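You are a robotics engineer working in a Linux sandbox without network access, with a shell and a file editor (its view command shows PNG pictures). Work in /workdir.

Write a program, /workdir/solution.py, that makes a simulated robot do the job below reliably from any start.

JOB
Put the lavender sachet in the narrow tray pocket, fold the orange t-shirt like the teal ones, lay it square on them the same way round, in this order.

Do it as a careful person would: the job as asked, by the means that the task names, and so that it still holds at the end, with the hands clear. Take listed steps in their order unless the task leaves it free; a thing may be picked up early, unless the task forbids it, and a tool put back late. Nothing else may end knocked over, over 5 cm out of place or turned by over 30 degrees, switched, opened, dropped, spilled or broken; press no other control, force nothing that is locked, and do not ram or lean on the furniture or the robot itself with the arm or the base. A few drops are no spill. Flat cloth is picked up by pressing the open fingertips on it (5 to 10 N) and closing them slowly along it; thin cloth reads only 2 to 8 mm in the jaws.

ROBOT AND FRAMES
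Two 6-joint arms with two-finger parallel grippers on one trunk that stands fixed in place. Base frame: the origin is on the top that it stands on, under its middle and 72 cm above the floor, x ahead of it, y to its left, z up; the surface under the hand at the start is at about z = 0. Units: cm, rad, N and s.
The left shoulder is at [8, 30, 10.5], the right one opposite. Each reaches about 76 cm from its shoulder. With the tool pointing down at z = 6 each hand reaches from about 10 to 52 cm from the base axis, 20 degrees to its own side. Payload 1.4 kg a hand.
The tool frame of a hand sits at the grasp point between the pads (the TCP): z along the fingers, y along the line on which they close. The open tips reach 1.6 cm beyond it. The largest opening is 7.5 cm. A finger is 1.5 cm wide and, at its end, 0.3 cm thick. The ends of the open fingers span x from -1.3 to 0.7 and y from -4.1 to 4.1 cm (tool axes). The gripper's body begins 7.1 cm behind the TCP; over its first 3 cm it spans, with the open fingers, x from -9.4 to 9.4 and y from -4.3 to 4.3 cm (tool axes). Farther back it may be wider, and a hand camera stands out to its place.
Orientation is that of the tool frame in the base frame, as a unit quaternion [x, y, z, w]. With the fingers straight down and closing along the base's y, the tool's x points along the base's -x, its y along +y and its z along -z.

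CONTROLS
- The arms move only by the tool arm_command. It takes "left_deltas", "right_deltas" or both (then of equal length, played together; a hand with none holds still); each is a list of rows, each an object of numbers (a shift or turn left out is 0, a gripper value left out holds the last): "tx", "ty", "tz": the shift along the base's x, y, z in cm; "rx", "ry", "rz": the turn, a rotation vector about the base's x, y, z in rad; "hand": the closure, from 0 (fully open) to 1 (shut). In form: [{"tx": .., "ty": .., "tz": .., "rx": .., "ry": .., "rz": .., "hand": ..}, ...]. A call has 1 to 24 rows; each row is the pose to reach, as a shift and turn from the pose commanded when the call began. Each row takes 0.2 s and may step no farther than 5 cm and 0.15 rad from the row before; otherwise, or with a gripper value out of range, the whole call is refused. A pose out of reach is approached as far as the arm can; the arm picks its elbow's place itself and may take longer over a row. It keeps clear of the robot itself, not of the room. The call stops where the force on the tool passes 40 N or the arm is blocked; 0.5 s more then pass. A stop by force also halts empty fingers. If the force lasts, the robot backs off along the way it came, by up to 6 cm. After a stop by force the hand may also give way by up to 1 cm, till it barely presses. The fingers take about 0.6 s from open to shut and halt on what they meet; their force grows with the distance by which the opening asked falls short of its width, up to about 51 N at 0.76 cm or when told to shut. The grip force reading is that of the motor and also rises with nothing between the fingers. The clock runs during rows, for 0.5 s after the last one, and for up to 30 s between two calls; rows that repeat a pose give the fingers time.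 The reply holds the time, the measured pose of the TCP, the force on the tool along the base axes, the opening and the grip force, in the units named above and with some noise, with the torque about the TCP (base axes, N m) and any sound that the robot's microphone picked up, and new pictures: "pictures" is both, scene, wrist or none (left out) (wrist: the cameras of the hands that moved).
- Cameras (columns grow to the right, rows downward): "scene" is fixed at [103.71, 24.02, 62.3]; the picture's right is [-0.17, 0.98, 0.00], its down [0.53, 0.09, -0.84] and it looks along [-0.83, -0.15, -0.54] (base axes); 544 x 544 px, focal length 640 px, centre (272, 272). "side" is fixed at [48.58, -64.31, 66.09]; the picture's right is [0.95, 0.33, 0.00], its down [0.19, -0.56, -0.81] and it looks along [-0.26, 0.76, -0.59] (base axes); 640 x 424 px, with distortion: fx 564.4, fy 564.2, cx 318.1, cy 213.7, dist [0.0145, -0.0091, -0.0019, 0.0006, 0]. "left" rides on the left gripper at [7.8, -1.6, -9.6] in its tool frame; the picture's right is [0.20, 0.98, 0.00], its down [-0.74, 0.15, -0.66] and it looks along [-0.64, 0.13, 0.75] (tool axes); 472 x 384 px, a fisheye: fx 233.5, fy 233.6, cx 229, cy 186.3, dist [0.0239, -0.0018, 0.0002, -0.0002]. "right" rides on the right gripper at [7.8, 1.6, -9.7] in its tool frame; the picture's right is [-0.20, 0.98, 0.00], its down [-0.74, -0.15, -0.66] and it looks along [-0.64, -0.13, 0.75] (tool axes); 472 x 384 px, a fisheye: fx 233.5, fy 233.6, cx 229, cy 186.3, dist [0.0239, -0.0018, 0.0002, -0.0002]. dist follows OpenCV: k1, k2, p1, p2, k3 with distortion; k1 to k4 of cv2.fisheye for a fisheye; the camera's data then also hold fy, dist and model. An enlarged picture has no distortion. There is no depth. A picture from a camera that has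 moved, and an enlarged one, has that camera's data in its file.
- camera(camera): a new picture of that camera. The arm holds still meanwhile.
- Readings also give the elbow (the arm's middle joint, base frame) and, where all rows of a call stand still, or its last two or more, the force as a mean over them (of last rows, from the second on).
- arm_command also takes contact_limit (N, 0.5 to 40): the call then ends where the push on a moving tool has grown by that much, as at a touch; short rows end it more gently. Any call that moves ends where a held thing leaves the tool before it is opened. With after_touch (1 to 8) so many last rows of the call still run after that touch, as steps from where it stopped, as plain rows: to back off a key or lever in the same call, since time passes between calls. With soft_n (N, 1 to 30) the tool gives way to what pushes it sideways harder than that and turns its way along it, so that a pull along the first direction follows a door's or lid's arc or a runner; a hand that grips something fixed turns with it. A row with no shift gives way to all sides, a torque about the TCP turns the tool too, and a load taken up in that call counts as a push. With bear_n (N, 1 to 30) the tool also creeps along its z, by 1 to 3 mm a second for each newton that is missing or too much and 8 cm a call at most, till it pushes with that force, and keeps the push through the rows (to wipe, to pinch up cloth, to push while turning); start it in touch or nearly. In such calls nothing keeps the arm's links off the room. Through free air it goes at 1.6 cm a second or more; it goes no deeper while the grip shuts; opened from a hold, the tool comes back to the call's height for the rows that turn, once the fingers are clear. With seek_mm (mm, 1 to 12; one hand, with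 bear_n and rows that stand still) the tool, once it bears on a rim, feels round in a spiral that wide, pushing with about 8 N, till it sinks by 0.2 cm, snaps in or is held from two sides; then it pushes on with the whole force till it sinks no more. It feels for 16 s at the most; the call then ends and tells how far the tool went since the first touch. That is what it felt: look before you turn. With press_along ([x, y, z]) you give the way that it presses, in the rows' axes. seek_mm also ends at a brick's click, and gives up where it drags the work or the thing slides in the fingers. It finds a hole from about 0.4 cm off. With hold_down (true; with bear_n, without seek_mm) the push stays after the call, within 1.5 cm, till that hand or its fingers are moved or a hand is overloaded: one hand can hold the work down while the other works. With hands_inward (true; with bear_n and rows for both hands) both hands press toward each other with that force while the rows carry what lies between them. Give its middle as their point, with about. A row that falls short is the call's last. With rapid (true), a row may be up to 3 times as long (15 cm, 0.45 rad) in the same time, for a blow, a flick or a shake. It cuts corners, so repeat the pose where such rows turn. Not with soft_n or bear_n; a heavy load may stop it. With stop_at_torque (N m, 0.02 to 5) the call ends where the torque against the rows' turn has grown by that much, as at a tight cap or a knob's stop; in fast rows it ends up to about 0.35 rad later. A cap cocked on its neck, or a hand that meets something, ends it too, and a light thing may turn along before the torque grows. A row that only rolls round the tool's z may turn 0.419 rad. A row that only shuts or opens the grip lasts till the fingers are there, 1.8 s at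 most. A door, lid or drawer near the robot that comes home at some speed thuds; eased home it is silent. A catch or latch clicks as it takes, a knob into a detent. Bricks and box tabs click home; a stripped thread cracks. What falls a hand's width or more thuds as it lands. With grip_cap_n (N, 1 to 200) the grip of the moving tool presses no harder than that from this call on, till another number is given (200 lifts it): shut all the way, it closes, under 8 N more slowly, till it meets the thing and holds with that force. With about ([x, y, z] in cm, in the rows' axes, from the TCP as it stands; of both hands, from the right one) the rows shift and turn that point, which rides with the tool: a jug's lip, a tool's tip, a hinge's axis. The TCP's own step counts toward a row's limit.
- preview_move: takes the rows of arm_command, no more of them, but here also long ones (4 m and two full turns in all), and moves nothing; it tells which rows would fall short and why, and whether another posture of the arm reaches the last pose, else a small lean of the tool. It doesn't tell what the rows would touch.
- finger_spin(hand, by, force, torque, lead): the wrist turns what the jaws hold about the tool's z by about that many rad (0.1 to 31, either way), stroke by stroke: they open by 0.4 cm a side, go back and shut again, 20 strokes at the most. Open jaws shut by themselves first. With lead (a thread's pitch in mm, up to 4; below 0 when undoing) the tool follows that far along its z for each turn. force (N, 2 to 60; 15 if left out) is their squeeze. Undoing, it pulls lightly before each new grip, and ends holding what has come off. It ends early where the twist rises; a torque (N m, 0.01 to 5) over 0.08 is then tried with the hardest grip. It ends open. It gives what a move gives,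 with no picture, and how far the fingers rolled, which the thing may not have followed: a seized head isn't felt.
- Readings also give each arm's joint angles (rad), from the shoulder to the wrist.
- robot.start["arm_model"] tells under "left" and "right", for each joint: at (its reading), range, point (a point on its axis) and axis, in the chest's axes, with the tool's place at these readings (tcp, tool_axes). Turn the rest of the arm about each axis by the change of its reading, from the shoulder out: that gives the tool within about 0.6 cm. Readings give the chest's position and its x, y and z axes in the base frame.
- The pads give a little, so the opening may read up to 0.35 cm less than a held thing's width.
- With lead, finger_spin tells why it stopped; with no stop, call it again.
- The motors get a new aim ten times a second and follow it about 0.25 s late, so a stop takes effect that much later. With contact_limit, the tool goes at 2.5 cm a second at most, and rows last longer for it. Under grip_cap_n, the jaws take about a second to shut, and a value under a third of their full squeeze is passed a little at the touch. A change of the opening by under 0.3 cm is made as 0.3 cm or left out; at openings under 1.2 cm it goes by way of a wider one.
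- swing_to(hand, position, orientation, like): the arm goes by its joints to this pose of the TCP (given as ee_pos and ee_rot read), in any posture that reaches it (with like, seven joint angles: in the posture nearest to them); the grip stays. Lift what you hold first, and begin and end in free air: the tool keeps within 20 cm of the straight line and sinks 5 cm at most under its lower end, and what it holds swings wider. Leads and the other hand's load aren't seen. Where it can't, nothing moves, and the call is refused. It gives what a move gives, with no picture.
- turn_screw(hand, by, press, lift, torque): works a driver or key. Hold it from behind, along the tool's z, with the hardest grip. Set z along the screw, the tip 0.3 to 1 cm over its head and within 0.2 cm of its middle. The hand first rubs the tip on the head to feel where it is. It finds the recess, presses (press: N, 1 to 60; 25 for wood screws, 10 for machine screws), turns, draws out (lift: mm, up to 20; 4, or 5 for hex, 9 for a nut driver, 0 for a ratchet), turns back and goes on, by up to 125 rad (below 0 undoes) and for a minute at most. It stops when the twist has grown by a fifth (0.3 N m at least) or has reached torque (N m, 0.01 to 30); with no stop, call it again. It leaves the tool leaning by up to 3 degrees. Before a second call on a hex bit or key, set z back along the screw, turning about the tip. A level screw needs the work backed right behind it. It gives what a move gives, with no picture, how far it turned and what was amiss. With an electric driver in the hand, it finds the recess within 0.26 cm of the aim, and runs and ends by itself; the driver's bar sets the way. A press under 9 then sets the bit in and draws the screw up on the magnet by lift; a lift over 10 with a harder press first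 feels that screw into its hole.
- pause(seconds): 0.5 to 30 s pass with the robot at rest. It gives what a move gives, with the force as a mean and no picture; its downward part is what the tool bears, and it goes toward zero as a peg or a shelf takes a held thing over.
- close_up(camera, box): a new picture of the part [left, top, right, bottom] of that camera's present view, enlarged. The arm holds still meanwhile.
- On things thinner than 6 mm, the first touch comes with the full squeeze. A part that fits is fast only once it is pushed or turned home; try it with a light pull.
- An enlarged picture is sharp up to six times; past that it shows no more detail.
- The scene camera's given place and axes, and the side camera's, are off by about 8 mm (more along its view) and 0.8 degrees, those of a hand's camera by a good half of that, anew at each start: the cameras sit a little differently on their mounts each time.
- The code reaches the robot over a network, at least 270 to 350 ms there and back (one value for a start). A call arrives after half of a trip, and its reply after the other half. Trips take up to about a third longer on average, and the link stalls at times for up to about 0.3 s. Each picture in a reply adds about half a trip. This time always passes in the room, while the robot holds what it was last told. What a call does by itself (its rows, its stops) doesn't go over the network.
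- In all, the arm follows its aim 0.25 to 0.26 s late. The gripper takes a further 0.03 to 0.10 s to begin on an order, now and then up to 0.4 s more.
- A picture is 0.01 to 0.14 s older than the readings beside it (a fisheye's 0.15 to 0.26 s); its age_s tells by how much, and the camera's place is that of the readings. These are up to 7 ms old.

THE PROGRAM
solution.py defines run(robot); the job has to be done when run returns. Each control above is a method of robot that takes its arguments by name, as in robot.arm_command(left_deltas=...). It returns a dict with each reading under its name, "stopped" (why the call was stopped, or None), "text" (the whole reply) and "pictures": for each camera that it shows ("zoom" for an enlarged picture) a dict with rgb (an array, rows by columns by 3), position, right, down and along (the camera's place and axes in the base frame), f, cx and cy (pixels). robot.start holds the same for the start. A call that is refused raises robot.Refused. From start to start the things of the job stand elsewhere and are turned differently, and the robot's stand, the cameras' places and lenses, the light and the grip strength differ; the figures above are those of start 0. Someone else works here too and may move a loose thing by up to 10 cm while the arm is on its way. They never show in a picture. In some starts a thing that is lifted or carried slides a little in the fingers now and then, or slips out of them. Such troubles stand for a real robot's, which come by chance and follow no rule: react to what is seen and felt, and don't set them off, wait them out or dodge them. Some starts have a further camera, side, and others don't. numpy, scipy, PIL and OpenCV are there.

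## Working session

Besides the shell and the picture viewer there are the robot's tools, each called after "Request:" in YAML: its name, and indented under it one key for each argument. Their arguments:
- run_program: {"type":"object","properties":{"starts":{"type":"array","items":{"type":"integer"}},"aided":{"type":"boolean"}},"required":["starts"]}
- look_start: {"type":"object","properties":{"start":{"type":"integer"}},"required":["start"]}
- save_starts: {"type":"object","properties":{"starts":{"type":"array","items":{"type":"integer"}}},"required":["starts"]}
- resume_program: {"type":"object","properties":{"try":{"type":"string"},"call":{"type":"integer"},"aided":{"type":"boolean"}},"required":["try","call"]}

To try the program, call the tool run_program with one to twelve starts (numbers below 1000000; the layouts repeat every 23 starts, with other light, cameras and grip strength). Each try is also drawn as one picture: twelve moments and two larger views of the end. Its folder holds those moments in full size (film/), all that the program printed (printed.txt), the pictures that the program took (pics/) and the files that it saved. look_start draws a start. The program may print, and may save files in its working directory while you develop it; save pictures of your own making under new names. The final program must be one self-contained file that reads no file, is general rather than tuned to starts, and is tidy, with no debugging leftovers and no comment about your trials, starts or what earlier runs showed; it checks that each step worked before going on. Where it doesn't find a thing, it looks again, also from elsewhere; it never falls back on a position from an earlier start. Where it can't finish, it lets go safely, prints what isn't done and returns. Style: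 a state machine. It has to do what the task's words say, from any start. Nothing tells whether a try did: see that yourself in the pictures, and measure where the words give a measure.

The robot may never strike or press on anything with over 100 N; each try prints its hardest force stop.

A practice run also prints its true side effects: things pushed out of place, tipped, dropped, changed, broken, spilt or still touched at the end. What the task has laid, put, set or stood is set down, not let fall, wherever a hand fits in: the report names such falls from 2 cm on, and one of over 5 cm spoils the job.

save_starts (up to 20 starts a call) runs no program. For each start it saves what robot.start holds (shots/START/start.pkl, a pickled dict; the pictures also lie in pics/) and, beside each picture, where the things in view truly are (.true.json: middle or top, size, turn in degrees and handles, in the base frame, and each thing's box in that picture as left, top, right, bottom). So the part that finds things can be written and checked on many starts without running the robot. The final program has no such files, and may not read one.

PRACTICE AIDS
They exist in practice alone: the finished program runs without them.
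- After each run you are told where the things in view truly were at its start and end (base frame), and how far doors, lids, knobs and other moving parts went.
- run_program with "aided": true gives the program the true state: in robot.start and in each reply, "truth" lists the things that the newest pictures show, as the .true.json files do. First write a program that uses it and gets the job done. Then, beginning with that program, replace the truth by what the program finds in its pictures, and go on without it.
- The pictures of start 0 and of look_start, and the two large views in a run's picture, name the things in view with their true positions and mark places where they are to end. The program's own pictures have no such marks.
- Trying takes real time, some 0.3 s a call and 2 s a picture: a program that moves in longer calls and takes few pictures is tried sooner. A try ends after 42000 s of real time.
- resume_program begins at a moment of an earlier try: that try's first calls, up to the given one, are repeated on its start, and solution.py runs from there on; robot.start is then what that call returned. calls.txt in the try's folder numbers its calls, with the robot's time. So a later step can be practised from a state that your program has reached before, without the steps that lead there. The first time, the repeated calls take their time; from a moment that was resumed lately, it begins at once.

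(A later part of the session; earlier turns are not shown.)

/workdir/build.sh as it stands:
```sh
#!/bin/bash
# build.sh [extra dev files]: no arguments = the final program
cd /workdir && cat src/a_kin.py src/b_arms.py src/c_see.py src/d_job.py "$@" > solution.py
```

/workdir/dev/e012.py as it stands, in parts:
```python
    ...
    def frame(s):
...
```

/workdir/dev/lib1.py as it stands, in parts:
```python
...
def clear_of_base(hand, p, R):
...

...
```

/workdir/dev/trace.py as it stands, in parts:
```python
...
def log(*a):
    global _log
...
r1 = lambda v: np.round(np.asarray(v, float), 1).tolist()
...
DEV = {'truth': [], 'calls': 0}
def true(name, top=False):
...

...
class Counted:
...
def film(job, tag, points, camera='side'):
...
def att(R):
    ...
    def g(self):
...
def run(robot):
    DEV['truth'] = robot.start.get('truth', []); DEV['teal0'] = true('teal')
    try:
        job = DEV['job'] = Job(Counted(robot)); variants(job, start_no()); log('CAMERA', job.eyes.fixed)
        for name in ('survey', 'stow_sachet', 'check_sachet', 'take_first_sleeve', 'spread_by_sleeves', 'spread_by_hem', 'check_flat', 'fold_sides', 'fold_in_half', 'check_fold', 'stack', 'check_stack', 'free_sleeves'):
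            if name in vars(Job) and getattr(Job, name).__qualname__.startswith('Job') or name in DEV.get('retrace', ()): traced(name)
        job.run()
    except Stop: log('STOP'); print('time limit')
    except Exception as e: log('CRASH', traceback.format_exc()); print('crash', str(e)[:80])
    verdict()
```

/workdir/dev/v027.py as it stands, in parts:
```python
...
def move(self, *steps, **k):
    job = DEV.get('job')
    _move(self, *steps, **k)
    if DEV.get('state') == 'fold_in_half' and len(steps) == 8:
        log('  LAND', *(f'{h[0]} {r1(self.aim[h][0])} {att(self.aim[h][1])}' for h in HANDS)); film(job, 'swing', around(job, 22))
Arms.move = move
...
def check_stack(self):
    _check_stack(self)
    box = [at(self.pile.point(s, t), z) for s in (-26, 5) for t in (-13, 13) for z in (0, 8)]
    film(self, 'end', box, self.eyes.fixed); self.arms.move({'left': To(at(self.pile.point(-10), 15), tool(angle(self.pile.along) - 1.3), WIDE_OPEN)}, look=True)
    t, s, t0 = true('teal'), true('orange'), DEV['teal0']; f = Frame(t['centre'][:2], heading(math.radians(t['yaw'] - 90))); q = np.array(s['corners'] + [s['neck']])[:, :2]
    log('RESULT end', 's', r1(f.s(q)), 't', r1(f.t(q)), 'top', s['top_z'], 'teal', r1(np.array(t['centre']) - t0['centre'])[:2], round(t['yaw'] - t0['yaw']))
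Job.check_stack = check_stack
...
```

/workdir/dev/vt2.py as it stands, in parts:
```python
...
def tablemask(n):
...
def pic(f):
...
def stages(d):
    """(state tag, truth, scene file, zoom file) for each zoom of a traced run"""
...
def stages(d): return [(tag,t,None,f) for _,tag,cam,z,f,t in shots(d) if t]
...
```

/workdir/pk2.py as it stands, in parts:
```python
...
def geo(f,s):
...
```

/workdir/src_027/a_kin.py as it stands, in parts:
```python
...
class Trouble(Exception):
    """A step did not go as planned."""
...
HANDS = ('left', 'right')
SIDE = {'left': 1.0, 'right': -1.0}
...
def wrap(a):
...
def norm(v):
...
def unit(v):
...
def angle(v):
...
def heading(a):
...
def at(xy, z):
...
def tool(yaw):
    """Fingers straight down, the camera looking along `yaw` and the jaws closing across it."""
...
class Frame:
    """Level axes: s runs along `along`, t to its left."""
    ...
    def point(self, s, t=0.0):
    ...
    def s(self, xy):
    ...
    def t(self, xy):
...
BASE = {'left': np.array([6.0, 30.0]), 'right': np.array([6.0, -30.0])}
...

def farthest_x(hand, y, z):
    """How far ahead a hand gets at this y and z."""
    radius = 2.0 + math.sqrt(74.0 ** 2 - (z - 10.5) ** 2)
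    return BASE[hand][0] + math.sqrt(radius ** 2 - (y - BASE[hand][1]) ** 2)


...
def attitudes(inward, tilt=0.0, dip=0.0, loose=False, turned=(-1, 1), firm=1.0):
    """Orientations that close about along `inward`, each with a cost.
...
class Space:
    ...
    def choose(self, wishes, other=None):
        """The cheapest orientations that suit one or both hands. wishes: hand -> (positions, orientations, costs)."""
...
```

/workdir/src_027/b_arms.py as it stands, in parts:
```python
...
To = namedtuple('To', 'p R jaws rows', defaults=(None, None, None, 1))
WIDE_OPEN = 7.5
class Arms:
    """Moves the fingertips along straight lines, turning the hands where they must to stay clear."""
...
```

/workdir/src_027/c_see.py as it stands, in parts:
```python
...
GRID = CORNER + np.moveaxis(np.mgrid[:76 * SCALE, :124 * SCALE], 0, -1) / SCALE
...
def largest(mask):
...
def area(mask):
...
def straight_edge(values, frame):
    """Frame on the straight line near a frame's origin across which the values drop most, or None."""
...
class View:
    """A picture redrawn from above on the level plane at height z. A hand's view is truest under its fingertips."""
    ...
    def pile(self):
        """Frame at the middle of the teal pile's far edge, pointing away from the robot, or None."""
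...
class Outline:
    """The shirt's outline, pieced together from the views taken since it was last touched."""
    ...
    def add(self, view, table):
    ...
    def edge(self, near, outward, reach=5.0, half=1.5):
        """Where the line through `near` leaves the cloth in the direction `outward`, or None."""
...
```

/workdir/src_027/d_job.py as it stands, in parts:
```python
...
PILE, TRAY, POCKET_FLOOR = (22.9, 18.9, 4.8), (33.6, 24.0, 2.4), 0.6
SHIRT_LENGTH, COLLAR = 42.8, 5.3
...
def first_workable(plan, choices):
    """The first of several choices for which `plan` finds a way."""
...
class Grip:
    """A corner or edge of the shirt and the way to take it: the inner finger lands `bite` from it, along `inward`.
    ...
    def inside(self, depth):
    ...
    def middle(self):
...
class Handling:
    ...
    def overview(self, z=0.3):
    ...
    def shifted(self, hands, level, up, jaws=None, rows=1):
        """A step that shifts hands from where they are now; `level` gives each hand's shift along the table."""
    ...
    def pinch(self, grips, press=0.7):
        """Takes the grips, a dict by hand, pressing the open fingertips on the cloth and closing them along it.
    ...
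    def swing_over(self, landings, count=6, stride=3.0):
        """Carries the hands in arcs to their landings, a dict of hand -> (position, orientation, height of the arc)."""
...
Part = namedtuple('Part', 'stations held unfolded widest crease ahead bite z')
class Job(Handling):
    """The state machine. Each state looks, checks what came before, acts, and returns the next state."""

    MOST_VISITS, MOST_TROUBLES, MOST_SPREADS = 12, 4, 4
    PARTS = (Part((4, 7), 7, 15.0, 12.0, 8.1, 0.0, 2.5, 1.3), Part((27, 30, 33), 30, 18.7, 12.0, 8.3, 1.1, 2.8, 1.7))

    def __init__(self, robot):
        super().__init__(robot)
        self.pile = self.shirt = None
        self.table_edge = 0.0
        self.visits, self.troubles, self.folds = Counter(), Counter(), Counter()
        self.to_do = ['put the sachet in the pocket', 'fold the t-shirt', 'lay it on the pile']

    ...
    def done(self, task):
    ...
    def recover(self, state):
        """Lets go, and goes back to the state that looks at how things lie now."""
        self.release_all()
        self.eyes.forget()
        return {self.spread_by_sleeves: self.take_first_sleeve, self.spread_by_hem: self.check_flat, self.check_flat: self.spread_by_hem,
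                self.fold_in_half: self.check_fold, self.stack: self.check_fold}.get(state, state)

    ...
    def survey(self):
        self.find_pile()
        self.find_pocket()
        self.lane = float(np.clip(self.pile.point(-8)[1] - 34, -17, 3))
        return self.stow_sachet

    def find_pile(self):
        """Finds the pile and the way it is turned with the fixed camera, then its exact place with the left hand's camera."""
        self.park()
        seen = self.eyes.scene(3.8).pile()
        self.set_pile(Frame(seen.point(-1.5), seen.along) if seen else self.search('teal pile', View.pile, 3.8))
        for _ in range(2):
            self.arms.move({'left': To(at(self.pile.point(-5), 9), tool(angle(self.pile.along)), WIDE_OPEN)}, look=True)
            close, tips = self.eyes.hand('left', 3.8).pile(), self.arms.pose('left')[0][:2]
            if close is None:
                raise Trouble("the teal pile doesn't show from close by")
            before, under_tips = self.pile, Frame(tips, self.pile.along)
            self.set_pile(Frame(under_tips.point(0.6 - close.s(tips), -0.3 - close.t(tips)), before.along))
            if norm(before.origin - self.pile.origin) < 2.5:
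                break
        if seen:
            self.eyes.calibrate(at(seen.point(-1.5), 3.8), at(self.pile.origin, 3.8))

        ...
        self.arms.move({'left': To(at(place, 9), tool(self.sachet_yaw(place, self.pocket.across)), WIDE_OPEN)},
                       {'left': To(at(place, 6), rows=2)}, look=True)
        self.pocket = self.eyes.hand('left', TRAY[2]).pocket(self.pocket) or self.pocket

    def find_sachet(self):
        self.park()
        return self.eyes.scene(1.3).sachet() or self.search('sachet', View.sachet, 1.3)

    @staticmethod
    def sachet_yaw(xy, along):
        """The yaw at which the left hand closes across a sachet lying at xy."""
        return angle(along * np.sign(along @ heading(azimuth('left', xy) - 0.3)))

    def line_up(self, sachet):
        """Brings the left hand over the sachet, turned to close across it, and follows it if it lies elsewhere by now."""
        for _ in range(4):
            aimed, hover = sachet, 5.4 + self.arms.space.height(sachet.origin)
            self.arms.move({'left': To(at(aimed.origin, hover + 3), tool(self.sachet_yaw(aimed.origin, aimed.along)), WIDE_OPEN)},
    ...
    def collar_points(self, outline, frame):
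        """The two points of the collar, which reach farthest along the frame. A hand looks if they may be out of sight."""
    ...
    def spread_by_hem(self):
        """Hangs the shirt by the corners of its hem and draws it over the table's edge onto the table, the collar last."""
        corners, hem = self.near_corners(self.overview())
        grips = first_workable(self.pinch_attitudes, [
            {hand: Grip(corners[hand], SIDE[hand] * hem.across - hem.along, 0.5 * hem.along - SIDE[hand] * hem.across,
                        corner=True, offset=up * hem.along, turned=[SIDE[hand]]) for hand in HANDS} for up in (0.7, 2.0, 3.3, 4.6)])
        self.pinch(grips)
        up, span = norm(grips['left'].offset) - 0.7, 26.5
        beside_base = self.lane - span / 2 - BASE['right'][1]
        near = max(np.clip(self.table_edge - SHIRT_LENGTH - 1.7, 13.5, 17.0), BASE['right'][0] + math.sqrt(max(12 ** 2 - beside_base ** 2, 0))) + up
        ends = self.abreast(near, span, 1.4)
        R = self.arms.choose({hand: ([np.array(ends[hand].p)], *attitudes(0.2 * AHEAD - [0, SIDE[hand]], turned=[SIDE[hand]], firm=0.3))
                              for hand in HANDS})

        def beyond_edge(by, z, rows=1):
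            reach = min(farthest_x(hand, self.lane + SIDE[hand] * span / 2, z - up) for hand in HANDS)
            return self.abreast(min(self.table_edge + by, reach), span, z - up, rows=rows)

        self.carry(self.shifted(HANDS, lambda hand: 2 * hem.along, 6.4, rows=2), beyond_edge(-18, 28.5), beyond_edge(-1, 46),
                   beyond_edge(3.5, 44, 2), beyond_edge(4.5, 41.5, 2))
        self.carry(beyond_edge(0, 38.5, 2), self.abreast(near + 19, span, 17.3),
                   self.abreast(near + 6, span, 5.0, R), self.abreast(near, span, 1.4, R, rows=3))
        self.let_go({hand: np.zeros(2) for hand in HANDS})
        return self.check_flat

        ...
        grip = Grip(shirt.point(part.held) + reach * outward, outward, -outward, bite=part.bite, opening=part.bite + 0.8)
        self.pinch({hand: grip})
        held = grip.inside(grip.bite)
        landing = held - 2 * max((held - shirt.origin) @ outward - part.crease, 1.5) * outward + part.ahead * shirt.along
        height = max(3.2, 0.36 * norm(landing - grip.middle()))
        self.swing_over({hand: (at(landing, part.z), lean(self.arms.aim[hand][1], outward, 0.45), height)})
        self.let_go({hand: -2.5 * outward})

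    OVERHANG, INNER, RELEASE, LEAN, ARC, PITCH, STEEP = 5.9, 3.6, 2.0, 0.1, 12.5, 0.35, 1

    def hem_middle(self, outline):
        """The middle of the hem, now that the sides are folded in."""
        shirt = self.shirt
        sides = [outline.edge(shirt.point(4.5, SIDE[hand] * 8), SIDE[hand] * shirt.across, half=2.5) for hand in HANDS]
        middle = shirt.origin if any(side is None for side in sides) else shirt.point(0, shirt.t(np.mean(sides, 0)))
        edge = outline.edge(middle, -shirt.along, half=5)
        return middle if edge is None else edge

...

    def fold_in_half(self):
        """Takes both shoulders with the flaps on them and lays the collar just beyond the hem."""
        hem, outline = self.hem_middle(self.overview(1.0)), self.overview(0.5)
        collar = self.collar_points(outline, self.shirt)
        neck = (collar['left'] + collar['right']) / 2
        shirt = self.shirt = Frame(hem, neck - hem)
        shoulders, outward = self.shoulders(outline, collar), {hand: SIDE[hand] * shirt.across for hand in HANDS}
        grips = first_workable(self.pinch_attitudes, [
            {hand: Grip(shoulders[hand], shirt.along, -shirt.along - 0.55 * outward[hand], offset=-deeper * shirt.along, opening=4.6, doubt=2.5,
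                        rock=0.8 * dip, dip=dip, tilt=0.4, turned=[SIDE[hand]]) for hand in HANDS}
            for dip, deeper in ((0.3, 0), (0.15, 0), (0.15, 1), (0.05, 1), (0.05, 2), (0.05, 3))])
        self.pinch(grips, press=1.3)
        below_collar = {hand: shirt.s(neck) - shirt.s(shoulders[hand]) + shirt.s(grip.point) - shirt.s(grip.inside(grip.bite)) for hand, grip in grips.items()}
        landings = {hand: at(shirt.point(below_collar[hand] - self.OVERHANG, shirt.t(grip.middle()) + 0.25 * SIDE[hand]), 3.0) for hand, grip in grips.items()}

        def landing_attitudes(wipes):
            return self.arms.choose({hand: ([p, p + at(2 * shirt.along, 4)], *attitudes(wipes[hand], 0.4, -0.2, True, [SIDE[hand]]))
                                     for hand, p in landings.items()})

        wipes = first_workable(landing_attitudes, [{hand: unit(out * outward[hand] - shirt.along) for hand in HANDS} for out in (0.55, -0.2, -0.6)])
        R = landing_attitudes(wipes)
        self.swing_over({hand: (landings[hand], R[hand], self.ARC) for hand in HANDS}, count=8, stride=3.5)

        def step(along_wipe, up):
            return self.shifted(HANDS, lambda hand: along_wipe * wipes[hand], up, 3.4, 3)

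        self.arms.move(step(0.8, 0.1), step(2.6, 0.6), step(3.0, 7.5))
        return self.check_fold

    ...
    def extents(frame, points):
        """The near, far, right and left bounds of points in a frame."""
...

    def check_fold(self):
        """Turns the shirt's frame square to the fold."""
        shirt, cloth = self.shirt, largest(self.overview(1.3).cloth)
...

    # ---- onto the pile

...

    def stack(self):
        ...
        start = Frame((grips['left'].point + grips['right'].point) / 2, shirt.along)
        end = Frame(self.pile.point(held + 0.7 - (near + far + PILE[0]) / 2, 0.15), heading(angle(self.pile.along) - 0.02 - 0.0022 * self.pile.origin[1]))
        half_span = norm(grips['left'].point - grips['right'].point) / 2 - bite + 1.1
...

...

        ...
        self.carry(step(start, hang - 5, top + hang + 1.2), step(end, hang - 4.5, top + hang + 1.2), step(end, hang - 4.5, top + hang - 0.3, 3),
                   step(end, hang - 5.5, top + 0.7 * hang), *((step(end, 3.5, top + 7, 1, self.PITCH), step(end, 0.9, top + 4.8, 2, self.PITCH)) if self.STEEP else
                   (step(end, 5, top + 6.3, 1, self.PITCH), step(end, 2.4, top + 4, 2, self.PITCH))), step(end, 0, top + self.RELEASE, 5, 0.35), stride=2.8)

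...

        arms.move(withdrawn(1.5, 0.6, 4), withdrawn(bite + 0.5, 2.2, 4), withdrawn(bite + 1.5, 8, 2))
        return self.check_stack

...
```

```bash
cd /workdir && cat > /tmp/est.py <<'EOF'
exec(open('/workdir/pk2.py').read().split("if __name__")[0])
rows=[]
for run,starts in (('023',[10,111,114,6,7,127,15,19,21,3]),('024',[111,114,127,147,15,18,19,2,21,3,7,9]),('025',[127,2,7,9,15,18,19,21,3]),('027',[7,2,21,114,15,19,127,0,5,10,13,16])):
  for n in starts:
    d=f'runs/{run}_start{n}'
    try: L=open(d+'/log.txt').read().splitlines(); i=[k for k,l in enumerate(L) if l.startswith('STATE check_fold')][0]; x=[x for x in stages(d) if x[0]=='check_fold'][0]
    except Exception: continue
    fr=eval(L[i].split('frame')[1]); S=Frame(fr[:2],heading(math.radians(fr[2]))); g=geo(S,x[1])
    v=View(pic(x[3]),1.3); o=Outline(); o.add(v,tablemask(n)); c=largest(o.cloth); P=GRID[c]
    if len(P)<100 or np.ptp(S.s(P))>30: continue
    far=np.percentile(S.s(P),99); near=np.percentile(S.s(P),.5); mid=S.t(P).mean()
    f=straight_edge(c,Frame(S.point(far-.5,mid),S.along)); fa=np.nan if f is None else math.degrees(wrap(angle(f.along)-angle(S.along)))
    # smallest robust box
    best=min((np.ptp(np.percentile(F.s(P),[2,98]))*np.ptp(np.percentile(F.t(P),[2,98])),a) for a in np.arange(-14,14.1,.5) for F in [Frame(S.origin,heading(angle(S.along)+math.radians(a)))])
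    st=np.arange(near+4,far-2.5,1.0); W=np.array([[S.t(P[abs(S.s(P)-s)<.5]).max(),S.t(P[abs(S.s(P)-s)<.5]).min()] for s in st]); sa=math.degrees(stats.theilslopes(W.mean(1),st)[0])
    F=Frame(S.origin,heading(angle(S.along)+math.radians(best[1]))); s,t=F.s(P),F.t(P); box=np.ptp(np.percentile(s,[.3,99.7])),np.ptp(np.percentile(t,[.1,99.9]))
    w=W[:,0]-W[:,1]
    rows.append((g['yaw'],g['ax'],fa,best[1],sa))
    print(run,f"{n:3d} truth yaw{g['yaw']:5.1f} ax{g['ax']:5.1f} | fold{fa:5.1f} box{best[1]:5.1f} sides{sa:5.1f} | size {box[0]:.1f}x{box[1]:.1f} fill {area(c)/box[0]/box[1]:.2f} wmed {np.median(w):.1f} wmax {w.max():.1f} near {near:.1f} far {far:.1f} top {g['top']}")
A=np.array(rows); T=(A[:,0]+A[:,1])/2; fold=np.where(np.isnan(A[:,2]),0,A[:,2])
for k,e in dict(zero=0*T,fold=fold,box=A[:,3],sides=A[:,4],foldsides=(fold+A[:,4])/2,all3=(fold+A[:,3]+A[:,4])/3,shrunk=.75*(fold+A[:,4])/2).items(): print(k,'bias %.1f sd %.1f mad %.1f'%((e-T).mean(),(e-T).std(),np.median(abs(e-T))))
EOF
python /tmp/est.py
```

```text
023  10 truth yaw  1.0 ax -2.3 | fold -0.1 box -2.0 sides -0.7 | size 22.8x19.0 fill 0.91 wmed 18.2 wmax 19.2 near -4.5 far 17.5 top 3.7
023 111 truth yaw  1.4 ax  2.0 | fold  0.8 box  3.0 sides  2.0 | size 23.8x19.8 fill 0.92 wmed 19.1 wmax 20.1 near -8.0 far 15.5 top 4.3
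023 114 truth yaw -6.4 ax -2.5 | fold -4.6 box -6.5 sides -7.1 | size 21.7x22.1 fill 0.93 wmed 21.3 wmax 22.2 near -3.3 far 18.7 top 4.1
023   6 truth yaw -1.4 ax -0.3 | fold -1.8 box  2.5 sides  0.3 | size 23.2x19.8 fill 0.87 wmed 18.8 wmax 19.8 near -4.4 far 18.4 top 4.5
023   7 truth yaw -3.9 ax -0.9 | fold -6.4 box -3.5 sides -5.9 | size 22.7x20.0 fill 0.88 wmed 19.4 wmax 20.0 near -3.4 far 18.7 top 4.0
023 127 truth yaw -0.4 ax  2.4 | fold  0.8 box  1.5 sides  1.5 | size 22.2x19.4 fill 0.92 wmed 19.0 wmax 19.5 near -3.6 far 18.3 top 4.1
023  15 truth yaw -1.4 ax -4.2 | fold -1.4 box -2.0 sides -6.5 | size 21.2x21.3 fill 0.93 wmed 20.3 wmax 20.9 near -2.5 far 18.4 top 3.6
023  19 truth yaw  0.8 ax  1.4 | fold  0.0 box  3.0 sides -0.2 | size 23.2x22.7 fill 0.91 wmed 22.3 wmax 22.5 near -3.1 far 19.7 top 4.0
023   3 truth yaw -0.4 ax  1.0 | fold  0.3 box  0.0 sides  0.5 | size 21.9x20.7 fill 0.95 wmed 20.4 wmax 20.6 near -2.1 far 19.2 top 3.7
024 114 truth yaw -1.0 ax -1.7 | fold -0.8 box  0.0 sides -1.4 | size 23.4x21.6 fill 0.92 wmed 21.2 wmax 21.4 near -2.8 far 20.2 top 3.7
024 147 truth yaw  5.4 ax  1.7 | fold  0.1 box  2.5 sides  1.5 | size 21.7x20.4 fill 0.89 wmed 18.8 wmax 20.6 near -4.9 far 16.5 top 4.5
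024  15 truth yaw -2.6 ax  0.0 | fold  2.5 box -0.5 sides -0.1 | size 22.2x20.2 fill 0.91 wmed 19.2 wmax 20.2 near -4.0 far 17.5 top 4.5
024  18 truth yaw  0.7 ax  2.1 | fold  0.9 box  0.5 sides -0.3 | size 22.9x20.5 fill 0.92 wmed 19.6 wmax 20.6 near -1.4 far 21.0 top 4.3
024  19 truth yaw  1.4 ax  0.9 | fold -0.5 box  0.0 sides  3.2 | size 22.4x24.1 fill 0.84 wmed 21.8 wmax 24.4 near -3.5 far 18.3 top 5.1
024   3 truth yaw  0.5 ax -0.9 | fold -1.5 box  0.0 sides  1.3 | size 20.8x19.9 fill 0.92 wmed 19.2 wmax 19.8 near -1.6 far 18.7 top 5.4
024   7 truth yaw -2.8 ax  0.9 | fold -7.5 box -7.5 sides -4.1 | size 23.2x21.7 fill 0.89 wmed 20.7 wmax 21.1 near -3.5 far 20.0 top 4.2
024   9 truth yaw  6.6 ax  8.0 | fold  8.5 box  1.5 sides -0.3 | size 25.2x20.1 fill 0.85 wmed 18.4 wmax 20.2 near -8.1 far 16.6 top 5.7
025 127 truth yaw -1.7 ax -2.4 | fold -3.1 box -1.5 sides -1.4 | size 22.4x20.2 fill 0.92 wmed 19.3 wmax 20.4 near -4.1 far 17.9 top 4.0
025   2 truth yaw -2.5 ax -6.1 | fold  0.6 box -6.0 sides -8.5 | size 26.1x21.5 fill 0.90 wmed 21.2 wmax 21.6 near -6.0 far 19.0 top 3.7
025   7 truth yaw -3.6 ax -0.4 | fold -1.0 box -1.0 sides -1.7 | size 24.4x21.4 fill 0.88 wmed 20.4 wmax 21.8 near -3.3 far 20.3 top 4.8
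025   9 truth yaw -2.6 ax  3.7 | fold -0.4 box -5.0 sides -4.9 | size 23.9x20.4 fill 0.88 wmed 19.4 wmax 20.4 near -8.5 far 15.0 top 4.2
025  15 truth yaw -1.1 ax -2.6 | fold -0.7 box -1.5 sides -2.6 | size 21.5x19.9 fill 0.95 wmed 19.4 wmax 20.1 near -3.4 far 17.7 top 3.8
025  18 truth yaw -7.6 ax -1.6 | fold -5.6 box -6.0 sides -6.4 | size 22.5x19.9 fill 0.93 wmed 19.4 wmax 19.8 near -4.3 far 18.5 top 4.6
025  19 truth yaw  1.3 ax  5.1 | fold -1.9 box  4.0 sides  7.1 | size 24.4x21.8 fill 0.91 wmed 21.3 wmax 22.1 near -4.6 far 19.2 top 4.7
025  21 truth yaw -7.7 ax -3.5 | fold -2.5 box -4.0 sides -8.3 | size 21.7x21.0 fill 0.89 wmed 20.2 wmax 20.8 near -2.5 far 18.3 top 6.2
025   3 truth yaw -2.4 ax -0.2 | fold -0.3 box  1.5 sides  0.5 | size 21.1x20.0 fill 0.93 wmed 19.0 wmax 20.2 near -1.6 far 19.1 top 4.8
027   7 truth yaw  9.4 ax  7.8 | fold -1.0 box  4.5 sides  0.4 | size 22.3x20.0 fill 0.87 wmed 19.4 wmax 19.7 near -2.7 far 19.2 top 5.4
027   2 truth yaw -3.6 ax -2.4 | fold  1.9 box -1.0 sides -3.1 | size 23.4x22.6 fill 0.86 wmed 21.4 wmax 22.8 near -2.3 far 20.4 top 4.3
027  21 truth yaw -5.4 ax -6.3 | fold -6.3 box -6.0 sides -7.4 | size 23.2x20.2 fill 0.91 wmed 19.4 wmax 20.2 near -3.5 far 19.2 top 5.3
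027 114 truth yaw  1.9 ax -1.7 | fold -0.8 box -5.0 sides -6.6 | size 23.2x21.9 fill 0.88 wmed 20.5 wmax 21.9 near -3.6 far 19.1 top 4.1
027  15 truth yaw -2.7 ax -0.8 | fold -2.0 box -1.0 sides -3.2 | size 22.0x20.7 fill 0.89 wmed 19.9 wmax 20.7 near -3.6 far 17.8 top 5.5
027  19 truth yaw  1.2 ax  1.4 | fold  3.4 box  2.5 sides  3.3 | size 23.6x23.1 fill 0.90 wmed 22.3 wmax 23.1 near -3.3 far 20.1 top 5.4
027 127 truth yaw  1.0 ax -1.0 | fold  1.5 box  1.5 sides  2.0 | size 21.6x20.0 fill 0.95 wmed 19.5 wmax 20.1 near -2.2 far 19.1 top 4.3
027   0 truth yaw -2.2 ax  0.4 | fold -2.9 box  0.5 sides -0.7 | size 22.7x20.0 fill 0.88 wmed 18.9 wmax 20.2 near -1.4 far 20.8 top 4.2
027   5 truth yaw -2.9 ax  3.7 | fold -4.6 box  3.0 sides  0.2 | size 22.7x21.4 fill 0.82 wmed 19.7 wmax 21.8 near -3.7 far 18.7 top 6.0
027  10 truth yaw -0.7 ax -1.8 | fold -0.2 box -1.0 sides -0.5 | size 23.6x20.4 fill 0.92 wmed 20.0 wmax 20.4 near -4.7 far 18.3 top 4.0
027  13 truth yaw  0.7 ax -0.8 | fold  0.6 box -1.5 sides -3.8 | size 22.1x19.3 fill 0.92 wmed 18.9 wmax 19.1 near -2.4 far 19.1 top 4.2
027  16 truth yaw -3.2 ax -1.9 | fold -4.8 box -5.5 sides -5.1 | size 22.1x19.6 fill 0.85 wmed 17.4 wmax 19.8 near -0.2 far 21.2 top 4.1
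zero bias 0.5 sd 2.9 mad 1.4
fold bias -0.5 sd 2.9 mad 1.1
box bias -0.4 sd 2.4 mad 1.3
sides bias -1.2 sd 2.7 mad 1.8
foldsides bias -0.9 sd 2.2 mad 1.1
all3 bias -0.7 sd 2.1 mad 0.8
shrunk bias -0.5 sd 2.1 mad 1.1
```

```bash
cd /workdir && python - <<'EOF'
p='src/d_job.py'; s=open(p).read()
def rep(a,b,n=1):
    global s
    assert s.count(a)>=1,a
    s=s.replace(a,b) if n==0 else s.replace(a,b,n)
rep("""        self.lane = float(np.clip(self.pile.point(-8)[1] - 34, -17, 3))
""","""        self.lane = float(np.clip(self.beside_pile(34), -17, 3))
""")
rep("""    def find_pile(self):""","""    def beside_pile(self, by):
        return self.pile.point(-8)[1] - by

    def find_pile(self):""")
rep("""        up, span = norm(grips['left'].offset) - 0.7, 26.5
        beside_base = self.lane - span / 2 - BASE['right'][1]
        near = max(np.clip(self.table_edge - SHIRT_LENGTH - 1.7, 13.5, 17.0), BASE['right'][0] + math.sqrt(max(12 ** 2 - beside_base ** 2, 0))) + up
""","""        self.lane = max(self.lane, min(self.beside_pile(32.2), -9.0))
        up, span = norm(grips['left'].offset) - 0.7, 26.5
        last = self.table_edge - SHIRT_LENGTH
        near = max(np.clip(last - 1.7, 13.5, 17.0), min(clear_of_base(self.lane - 8, 12.5) + 5.6, last + 0.7), clear_of_base(self.lane - span / 2, 12.0)) + up
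""")
rep("Part((4, 7), 7, 15.0, 12.0, 8.1, 0.0, 2.5, 1.3), Part((27, 30, 33), 30, 18.7, 12.0, 8.3, 1.1, 2.8, 1.7)","Part((4, 7), 7, 15.0, 12.0, 8.25, -0.7, 2.5, 1.3), Part((27, 30, 33), 30, 18.7, 12.0, 8.15, 1.1, 2.8, 1.7)")
rep("    OVERHANG, INNER, RELEASE, LEAN, ARC, PITCH, STEEP = 5.9, 3.6, 2.0, 0.1, 12.5, 0.35, 1\n","    OVERHANG, INNER, RELEASE, LEAN, ARC, PITCH = 5.9, 3.6, 2.0, 0.1, 6.0, 0.6\n")
old=s[s.index("    def fold_in_half(self):"):s.index("    @staticmethod\n    def extents")]
new='''    def turn_half_over(self, shoulders, way, edge_to, bite):
        """Takes the shoulders, with the flaps on them, `way` (+1 or -1) along the shirt till their edges lie at the distances `edge_to`.

        The hands pass low, so that the sleeves have no room to swing out.
        """
        shirt, outward = self.shirt, {hand: SIDE[hand] * self.shirt.across for hand in HANDS}
        onward, sides = way * shirt.along, {hand: [-way * SIDE[hand]] for hand in HANDS}
        grips = first_workable(self.pinch_attitudes, [
            {hand: Grip(shoulders[hand], -onward, onward - 0.55 * outward[hand], offset=deeper * onward, bite=bite, opening=bite + 1.3, doubt=2.5,
                        rock=0.8 * dip, dip=dip, tilt=0.4, turned=sides[hand]) for hand in HANDS}
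            for dip, deeper in ((0.3, 0), (0.15, 0), (0.15, 1), (0.05, 1), (0.05, 2), (0.05, 3))])
        self.pinch(grips, press=1.3)
        landings = {hand: at(shirt.point(edge_to[hand] + shirt.s(grip.point) - shirt.s(grip.inside(bite)), shirt.t(grip.middle()) + 0.25 * SIDE[hand]), 3.0)
                    for hand, grip in grips.items()}

        def landing_attitudes(wipes):
            return self.arms.choose({hand: ([p, p + at(-2 * onward, 4)], *attitudes(wipes[hand], 0.4, -0.2, True, sides[hand]))
                                     for hand, p in landings.items()})

        def step(along_wipe, up):
            return self.shifted(HANDS, lambda hand: along_wipe * wipes[hand], up, 3.4, 3)

        wipes = first_workable(landing_attitudes, [{hand: unit(onward + out * outward[hand]) for hand in HANDS} for out in (0.55, -0.2, -0.6)])
        R = landing_attitudes(wipes)
        self.swing_over({hand: (landings[hand], R[hand], self.ARC) for hand in HANDS}, count=8, stride=3.5)
        self.arms.move(step(0.8, 0.1), step(2.6, 0.6), step(3.0, 7.5))

    def fold_in_half(self):
        """Lays the collar just beyond the hem."""
        hem, outline = self.hem_middle(self.overview(1.0)), self.overview(0.5)
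        collar = self.collar_points(outline, self.shirt)
        neck = (collar['left'] + collar['right']) / 2
        shirt = self.shirt = Frame(hem, neck - hem)
        shoulders = self.shoulders(outline, collar)
        self.turn_half_over(shoulders, -1, {hand: shirt.s(neck) - shirt.s(shoulders[hand]) - self.OVERHANG for hand in HANDS}, 3.3)
        return self.check_fold

    def unfold(self):
        """Lays the upper half back, for another go."""
        shirt, outline = self.shirt, self.overview(1.0)
        shoulders = {hand: outline.edge(shirt.point(-2.5, SIDE[hand] * 6.5), -shirt.along, 6, 1.0) for hand in HANDS}
        if any(point is None for point in shoulders.values()):
            raise Trouble("the shoulders don't show")
        self.turn_half_over(shoulders, 1, {hand: SHIRT_LENGTH + 0.5 for hand in HANDS}, 2.7)
        return self.fold_sides

'''
s=s.replace(old,new)
old=s[s.index("    def check_fold(self):"):s.index("    # ---- onto the pile")]
new='''    def squared(self, frame, points):
        """The frame, turned a little so that its box around the points is smallest."""
        def turned(by):
            return Frame(frame.origin, heading(angle(frame.along) + by))

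        def cost(by):
            return math.log(np.prod([np.ptp(np.percentile(v, [2, 98])) for v in (turned(by).s(points), turned(by).t(points))])) + 0.6 * by ** 2

        return turned(min(np.arange(-0.25, 0.251, 0.01), key=cost))

    def check_fold(self):
        """Turns the shirt's frame square to the folded shirt."""
        self.packet = GRID[largest(self.overview(1.3).cloth)]
        near, far, right, left = self.extents(self.shirt, self.packet)
        if far - near > 36:
            return self.fold_in_half
        if not 17 < far - near < 28:
            raise Trouble('the shirt is not folded in half')
        self.shirt = self.squared(self.shirt, self.packet)
        self.done('fold')
        return self.stack

'''
s=s.replace(old,new)
rep("(near + far + PILE[0]) / 2, 0.15)","(near + far + PILE[0]) / 2, -0.1)")
rep("""step(end, hang - 5.5, top + 0.7 * hang), *((step(end, 3.5, top + 7, 1, self.PITCH), step(end, 0.9, top + 4.8, 2, self.PITCH)) if self.STEEP else
                   (step(end, 5, top + 6.3, 1, self.PITCH), step(end, 2.4, top + 4, 2, self.PITCH))), step(end, 0, top + self.RELEASE, 5, 0.35), stride=2.8)""",
"""step(end, hang - 5.5, top + 0.7 * hang), step(end, 5, top + 6.3, 1, self.PITCH), step(end, 2.4, top + 4, 2, self.PITCH),
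                   step(end, 0, top + self.RELEASE, 5, 0.35), stride=2.8)""")
rep("self.fold_in_half: self.check_fold,","self.fold_in_half: self.check_fold, self.unfold: self.check_fold,")
open(p,'w').write(s)
p='src/a_kin.py'; s=open(p).read()
rep('''def farthest_x(''','''def clear_of_base(y, by):
    """The least x at which a place at this y lies that far from the right arm's base."""
    return BASE['right'][0] + math.sqrt(max(by ** 2 - (y - BASE['right'][1]) ** 2, 0))


def farthest_x(''')
open(p,'w').write(s)
p='dev/trace.py'; s=open(p).read()
rep("'check_stack', 'free_sleeves')","'check_stack', 'unfold')")
open(p,'w').write(s)
EOF
cat > dev/v028.py <<'EOF'

ORDER = [7, 2, 21, 114, 9, 19, 5, 0, 15, 16, 18, 1]
def variants(job, n):
    v = ORDER.index(n) if n in ORDER else n
    job.ARC = (4.5, 7.0)[v % 2]
    job.REDO = v >= 8 or (n not in ORDER and os.environ.get('REDO'))
    log('VARIANT arc', job.ARC, 'redo', job.REDO)

def around(job, far): return [at(job.shirt.point(s, t), z) for s in (-6, far) for t in (-11, 11) for z in (0, 12)]
_move = Arms.move
def move(self, *steps, **k):
    job = DEV.get('job')
    _move(self, *steps, **k)
    if DEV.get('state') in ('fold_in_half', 'unfold') and len(steps) == 8:
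        log('  LAND', *(f'{h[0]} {r1(self.aim[h][0])} {att(self.aim[h][1])}' for h in HANDS))
Arms.move = move

_check_fold = Job.check_fold
def check_fold(self):
    state = _check_fold(self)
    if state == self.stack:
        DEV['tag'] = 'top'; self.arms.move({'left': To(at(self.shirt.point(9), 15), tool(angle(self.shirt.along) - 1.3), WIDE_OPEN)}, look=True); DEV['tag'] = None
        if self.REDO: self.REDO = False; self.ARC = 11.5 - self.ARC; return self.unfold
    return state
Job.check_fold = check_fold

_check_stack = Job.check_stack
def check_stack(self):
    _check_stack(self)
    box = [at(self.pile.point(s, t), z) for s in (-26, 5) for t in (-13, 13) for z in (0, 8)]
    film(self, 'end', box, self.eyes.fixed); self.arms.move({'left': To(at(self.pile.point(-10), 15), tool(angle(self.pile.along) - 1.3), WIDE_OPEN)}, look=True)
    t, s, t0 = true('teal'), true('orange'), DEV['teal0']; f = Frame(t['centre'][:2], heading(math.radians(t['yaw'] - 90))); q = np.array(s['corners'] + [s['neck']])[:, :2]
    log('RESULT end', 's', r1(f.s(q)), 't', r1(f.t(q)), 'top', s['top_z'], 'teal', r1(np.array(t['centre']) - t0['centre'])[:2], round(t['yaw'] - t0['yaw']))
Job.check_stack = check_stack
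DEV['retrace'] = ('check_stack', 'check_fold')
LIMIT = 360
EOF
grep -n "phase\|stage\|'half'\|folded" dev/mock2.py | head -40
```

```text
14:        get=lambda k:max((t for t in s.T if k in t['name']),key=lambda t:t.get('centre',[0,0,0])[2]); s.pile=get('teal'); s.sachet=dict(get('sachet')); s.heap=get('orange'); s.stage='heap'; s.folded=set(); s.rays={}
17:        if s.stage=='heap':
20:        if s.stage=='one': y=s.cmd['left'][0][1]-17; return np.array([[25,y-6.5],[34,y-6.5],[38,y+10],[25,y+10]]),0
22:        if s.stage=='spread': return np.array([[far-26,y-15],[far-5,y-15],[far,y-23],[far,y+22],[far-5,y+15],[far-26,y+15]]),0
23:        if s.stage=='piled': return rect(s.pile['centre'],np.radians(s.pile['yaw']-90),22,18.5),6.5
24:        if s.stage=='half': return rect([s.hem+8.5,y],0,23,19.4),1
25:        side=lambda h:np.array(([[0,9.2],[38.7,9.2],[40.7,7.5],[42.5,5.3],[41.5,1]] if (h,1) in s.folded else ([[0,9.2],[10,9.5]] if (h,0) in s.folded else [[0,15]])+[[24,15],[24,19],[35,19],[40.7,7.5],[42.5,5.3],[41.5,1]]))*[1,S.SIDE[h]]
57:                    if st=='take_first_sleeve' and was<.31 and tip[2]>20: s.stage='one'
59:                        if st=='spread_by_sleeves': s.stage='spread'
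60:                        if st=='spread_by_hem': s.stage='flat'; s.hem=tip[0]-2.2
61:                        if st=='fold_sides': s.folded.add((h,int(tip[0]-s.hem>22)))
62:                        if st=='fold_in_half': s.stage='half'
63:                        if st=='stack': s.stage='piled'
80:    return f"{n} sim {m.t:.0f} cpu {time.time()-t:.0f} {m.stage} {m.notes} {' | '.join(dict.fromkeys(out.getvalue().splitlines()))[:330]}"
```

```bash
cd /workdir && sed -i "s/^\(\s*\)if st=='fold_in_half': s.stage='half'/&\n\1if st=='unfold': s.stage='flat'/" dev/mock2.py && ./build.sh dev/trace.py dev/v028.py && time REDO=1 OMP_NUM_THREADS=1 python dev/mock2.py 2>&1 | tail -30; grep -h -A0 "TROUBLE\|CRASH" /tmp/mock/start*/log.txt | sort | uniq -c; for n in 2 7 9 21 22 15 16 18 1 13; do echo $n; grep -h "LAND\|BLIND" /tmp/mock/start$n/log.txt | cut -c1-200 | head -4; done
```

```text
0 sim 207 cpu 11 piled {} Done.
1 sim 255 cpu 17 piled {} Done.
2 sim 209 cpu 13 piled {} Done.
3 sim 255 cpu 16 piled {} Done.
4 sim 255 cpu 16 piled {} Done.
5 sim 207 cpu 12 piled {} Done.
6 sim 256 cpu 15 piled {} Done.
7 sim 208 cpu 12 piled {} Done.
8 sim 255 cpu 16 piled {} Done.
9 sim 211 cpu 9 piled {} Done.
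10 sim 253 cpu 16 piled {} Done.
11 sim 254 cpu 14 piled {} Done.
12 sim 255 cpu 14 piled {} Done.
13 sim 254 cpu 13 piled {} Done.
14 sim 253 cpu 13 piled {} Done.
15 sim 262 cpu 15 piled {} Done.
16 sim 255 cpu 17 piled {} Done.
17 sim 256 cpu 16 piled {} Done.
18 sim 252 cpu 16 piled {} Done.
19 sim 211 cpu 11 piled {} Done.
20 sim 257 cpu 13 piled {} Done.
21 sim 213 cpu 12 piled {} Done.
22 sim 260 cpu 16 piled {'unfold gap': -0.2} Done.
2
  BLIND l st[39.0, 7.9] off0.0 rock0.24 yaw-39 z[0.23, -0.71, -0.67] y[0.79, 0.54, -0.3] r st[39.0, -7.9] off0.0 rock0.24 yaw46 z[0.13, 0.67, -0.73] y[-0.83, 0.48, 0.3]
  LAND l [17.2, -3.2, 3.0] yaw-125 z[-0.04, -0.43, -0.9] y[0.85, -0.49, 0.2] r [17.2, -18.4, 3.0] yaw137 z[-0.12, 0.41, -0.9] y[-0.73, -0.65, -0.2]
7
  BLIND l st[39.2, 7.9] off0.0 rock0.24 yaw-39 z[0.23, -0.71, -0.67] y[0.79, 0.54, -0.3] r st[39.1, -7.9] off0.0 rock0.24 yaw46 z[0.13, 0.67, -0.73] y[-0.82, 0.48, 0.3]
  LAND l [17.2, -3.4, 3.0] yaw-125 z[-0.04, -0.43, -0.9] y[0.85, -0.49, 0.2] r [17.0, -18.5, 3.0] yaw117 z[-0.18, 0.35, -0.92] y[-0.89, -0.46, -0.0]
9
  BLIND l st[39.1, 7.8] off0.0 rock0.24 yaw-38 z[0.24, -0.71, -0.67] y[0.79, 0.54, -0.3] r st[38.2, -7.8] off0.0 rock0.24 yaw46 z[0.12, 0.67, -0.73] y[-0.83, 0.48, 0.3]
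  LAND l [17.6, -5.1, 3.0] yaw-125 z[-0.03, -0.43, -0.9] y[0.85, -0.49, 0.2] r [17.8, -20.1, 3.0] yaw118 z[-0.18, 0.34, -0.92] y[-0.88, -0.47, -0.0]
21
  BLIND l st[37.8, 7.7] off0.0 rock0.24 yaw-28 z[0.36, -0.66, -0.67] y[0.68, 0.67, -0.3] r st[39.3, -7.7] off0.0 rock0.24 yaw39 z[0.23, 0.71, -0.67] y[-0.79, 0.54, 0.3]
  LAND l [18.1, -7.8, 3.0] yaw-122 z[-0.02, -0.43, -0.9] y[0.87, -0.45, 0.2] r [19.0, -22.4, 3.0] yaw120 z[-0.24, 0.41, -0.88] y[-0.86, -0.5, -0.0]
22
  BLIND l st[38.9, 7.9] off0.0 rock0.24 yaw-38 z[0.24, -0.71, -0.67] y[0.78, 0.54, -0.3] r st[39.6, -7.9] off0.0 rock0.24 yaw46 z[0.12, 0.67, -0.73] y[-0.83, 0.47, 0.3]
  LAND l [17.6, -4.3, 3.0] yaw-125 z[-0.03, -0.43, -0.9] y[0.85, -0.49, 0.2] r [17.4, -19.5, 3.0] yaw118 z[-0.18, 0.34, -0.92] y[-0.88, -0.47, -0.0]
  BLIND l st[-5.3, 6.5] off1.0 rock0.04 yaw-162 z[-0.63, -0.3, -0.72] y[0.37, -0.93, 0.06] r st[-4.5, -6.5] off1.0 rock0.04 yaw98 z[-0.37, 0.36, -0.86] y[-0.92, -0.26, 0.28]
  LAND l [59.6, -5.2, 3.0] yaw-35 z[0.4, -0.61, -0.68] y[0.71, 0.68, -0.2] r [58.4, -17.7, 3.0] yaw52 z[0.17, 0.64, -0.75] y[-0.87, 0.46, 0.2]
15
  BLIND l st[39.7, 7.8] off0.0 rock0.24 yaw-53 z[-0.01, -0.55, -0.84] y[0.85, 0.44, -0.3] r st[40.3, -7.8] off0.0 rock0.24 yaw51 z[0.01, 0.54, -0.84] y[-0.83, 0.48, 0.3]
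  LAND l [11.2, 11.0, 3.0] yaw-125 z[-0.04, -0.43, -0.9] y[0.85, -0.49, 0.2] r [10.9, -4.1, 3.0] yaw124 z[-0.07, 0.51, -0.86] y[-0.87, -0.46, -0.2]
  BLIND l st[-4.2, 6.5] off0.0 rock0.24 yaw-133 z[-0.01, -0.48, -0.88] y[0.78, -0.56, 0.3] r st[-2.9, -6.5] off0.0 rock0.24 yaw147 z[-0.28, 0.62, -0.73] y[-0.7, -0.65, -0.3]
  LAND l [52.9, 9.8, 3.0] yaw-55 z[0.08, -0.5, -0.86] y[0.86, 0.47, -0.2] r [53.2, -2.8, 3.0] yaw53 z[0.13, 0.57, -0.81] y[-0.86, 0.47, 0.2]
16
  BLIND l st[40.7, 7.8] off0.0 rock0.24 yaw-45 z[0.16, -0.73, -0.67] y[0.84, 0.45, -0.3] r st[39.7, -7.8] off0.0 rock0.24 yaw49 z[0.07, 0.61, -0.79] y[-0.83, 0.47, 0.3]
  LAND l [15.0, -1.0, 3.0] yaw-124 z[-0.03, -0.43, -0.9] y[0.85, -0.48, 0.2] r [15.1, -16.2, 3.0] yaw116 z[0.03, 0.43, -0.9] y[-0.91, -0.35, -0.2]
  BLIND l st[-3.5, 6.5] off0.0 rock0.12 yaw-125 z[-0.2, -0.62, -0.76] y[0.87, -0.46, 0.15] r st[-4.5, -6.5] off0.0 rock0.12 yaw127 z[0.12, 0.09, -0.99] y[-0.79, -0.59, -0.15]
  LAND l [56.6, -1.5, 3.0] yaw-49 z[0.24, -0.69, -0.68] y[0.85, 0.49, -0.2] r [57.0, -14.3, 3.0] yaw54 z[0.12, 0.58, -0.81] y[-0.87, 0.46, 0.2]
18
  BLIND l st[39.8, 7.9] off0.0 rock0.24 yaw-49 z[0.1, -0.68, -0.73] y[0.85, 0.44, -0.3] r st[39.4, -7.9] off0.0 rock0.24 yaw51 z[0.02, 0.54, -0.84] y[-0.83, 0.48, 0.3]
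  LAND l [13.8, 0.4, 3.0] yaw-125 z[-0.04, -0.43, -0.9] y[0.85, -0.49, 0.2] r [13.4, -14.9, 3.0] yaw122 z[-0.02, 0.43, -0.9] y[-0.87, -0.45, -0.2]
  BLIND l st[-3.2, 6.5] off0.0 rock0.12 yaw-140 z[-0.36, -0.55, -0.76] y[0.72, -0.68, 0.15] r st[-4.5, -6.5] off0.0 rock0.12 yaw127 z[0.0, 0.25, -0.97] y[-0.8, -0.57, -0.15]
  LAND l [55.7, -1.1, 3.0] yaw-52 z[0.18, -0.64, -0.75] y[0.86, 0.47, -0.2] r [55.4, -13.7, 3.0] yaw55 z[0.08, 0.5, -0.86] y[-0.86, 0.47, 0.2]
1
  BLIND l st[38.8, 7.9] off0.0 rock0.24 yaw-44 z[0.12, -0.6, -0.79] y[0.78, 0.55, -0.3] r st[38.5, -7.9] off0.0 rock0.24 yaw49 z[0.07, 0.61, -0.79] y[-0.83, 0.47, 0.3]
  LAND l [14.7, 8.8, 3.0] yaw-124 z[-0.03, -0.43, -0.9] y[0.85, -0.49, 0.2] r [14.9, -6.4, 3.0] yaw123 z[-0.02, 0.43, -0.9] y[-0.87, -0.46, -0.2]
  BLIND l st[-4.8, 6.5] off0.0 rock0.24 yaw-126 z[0.05, -0.47, -0.88] y[0.84, -0.46, 0.3] r st[-4.5, -6.5] off0.0 rock0.24 yaw128 z[-0.01, 0.55, -0.84] y[-0.83, -0.46, -0.3]
  LAND l [56.5, 7.9, 3.0] yaw-53 z[0.13, -0.57, -0.81] y[0.86, 0.48, -0.2] r [56.6, -5.0, 3.0] yaw52 z[0.17, 0.64, -0.75] y[-0.86, 0.47, 0.2]
13
  BLIND l st[40.4, 7.8] off0.0 rock0.24 yaw-54 z[-0.01, -0.54, -0.84] y[0.85, 0.44, -0.3] r st[38.9, -7.8] off0.0 rock0.24 yaw50 z[0.02, 0.54, -0.84] y[-0.82, 0.48, 0.3]
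  LAND l [12.5, 11.5, 3.0] yaw-125 z[-0.04, -0.43, -0.9] y[0.85, -0.5, 0.2] r [12.0, -3.6, 3.0] yaw122 z[-0.02, 0.43, -0.9] y[-0.87, -0.45, -0.2]
  BLIND l st[-3.7, 6.5] off0.0 rock0.24 yaw-132 z[-0.0, -0.48, -0.88] y[0.78, -0.55, 0.3] r st[-4.9, -6.5] off0.0 rock0.24 yaw148 z[-0.28, 0.62, -0.73] y[-0.69, -0.66, -0.3]
  LAND l [54.0, 10.7, 3.0] yaw-54 z[0.08, -0.5, -0.86] y[0.85, 0.48, -0.2] r [54.4, -1.9, 3.0] yaw54 z[0.12, 0.58, -0.81] y[-0.86, 0.46, 0.2]
real	2m49.901s
user	4m49.152s
sys	0m26.163s
```

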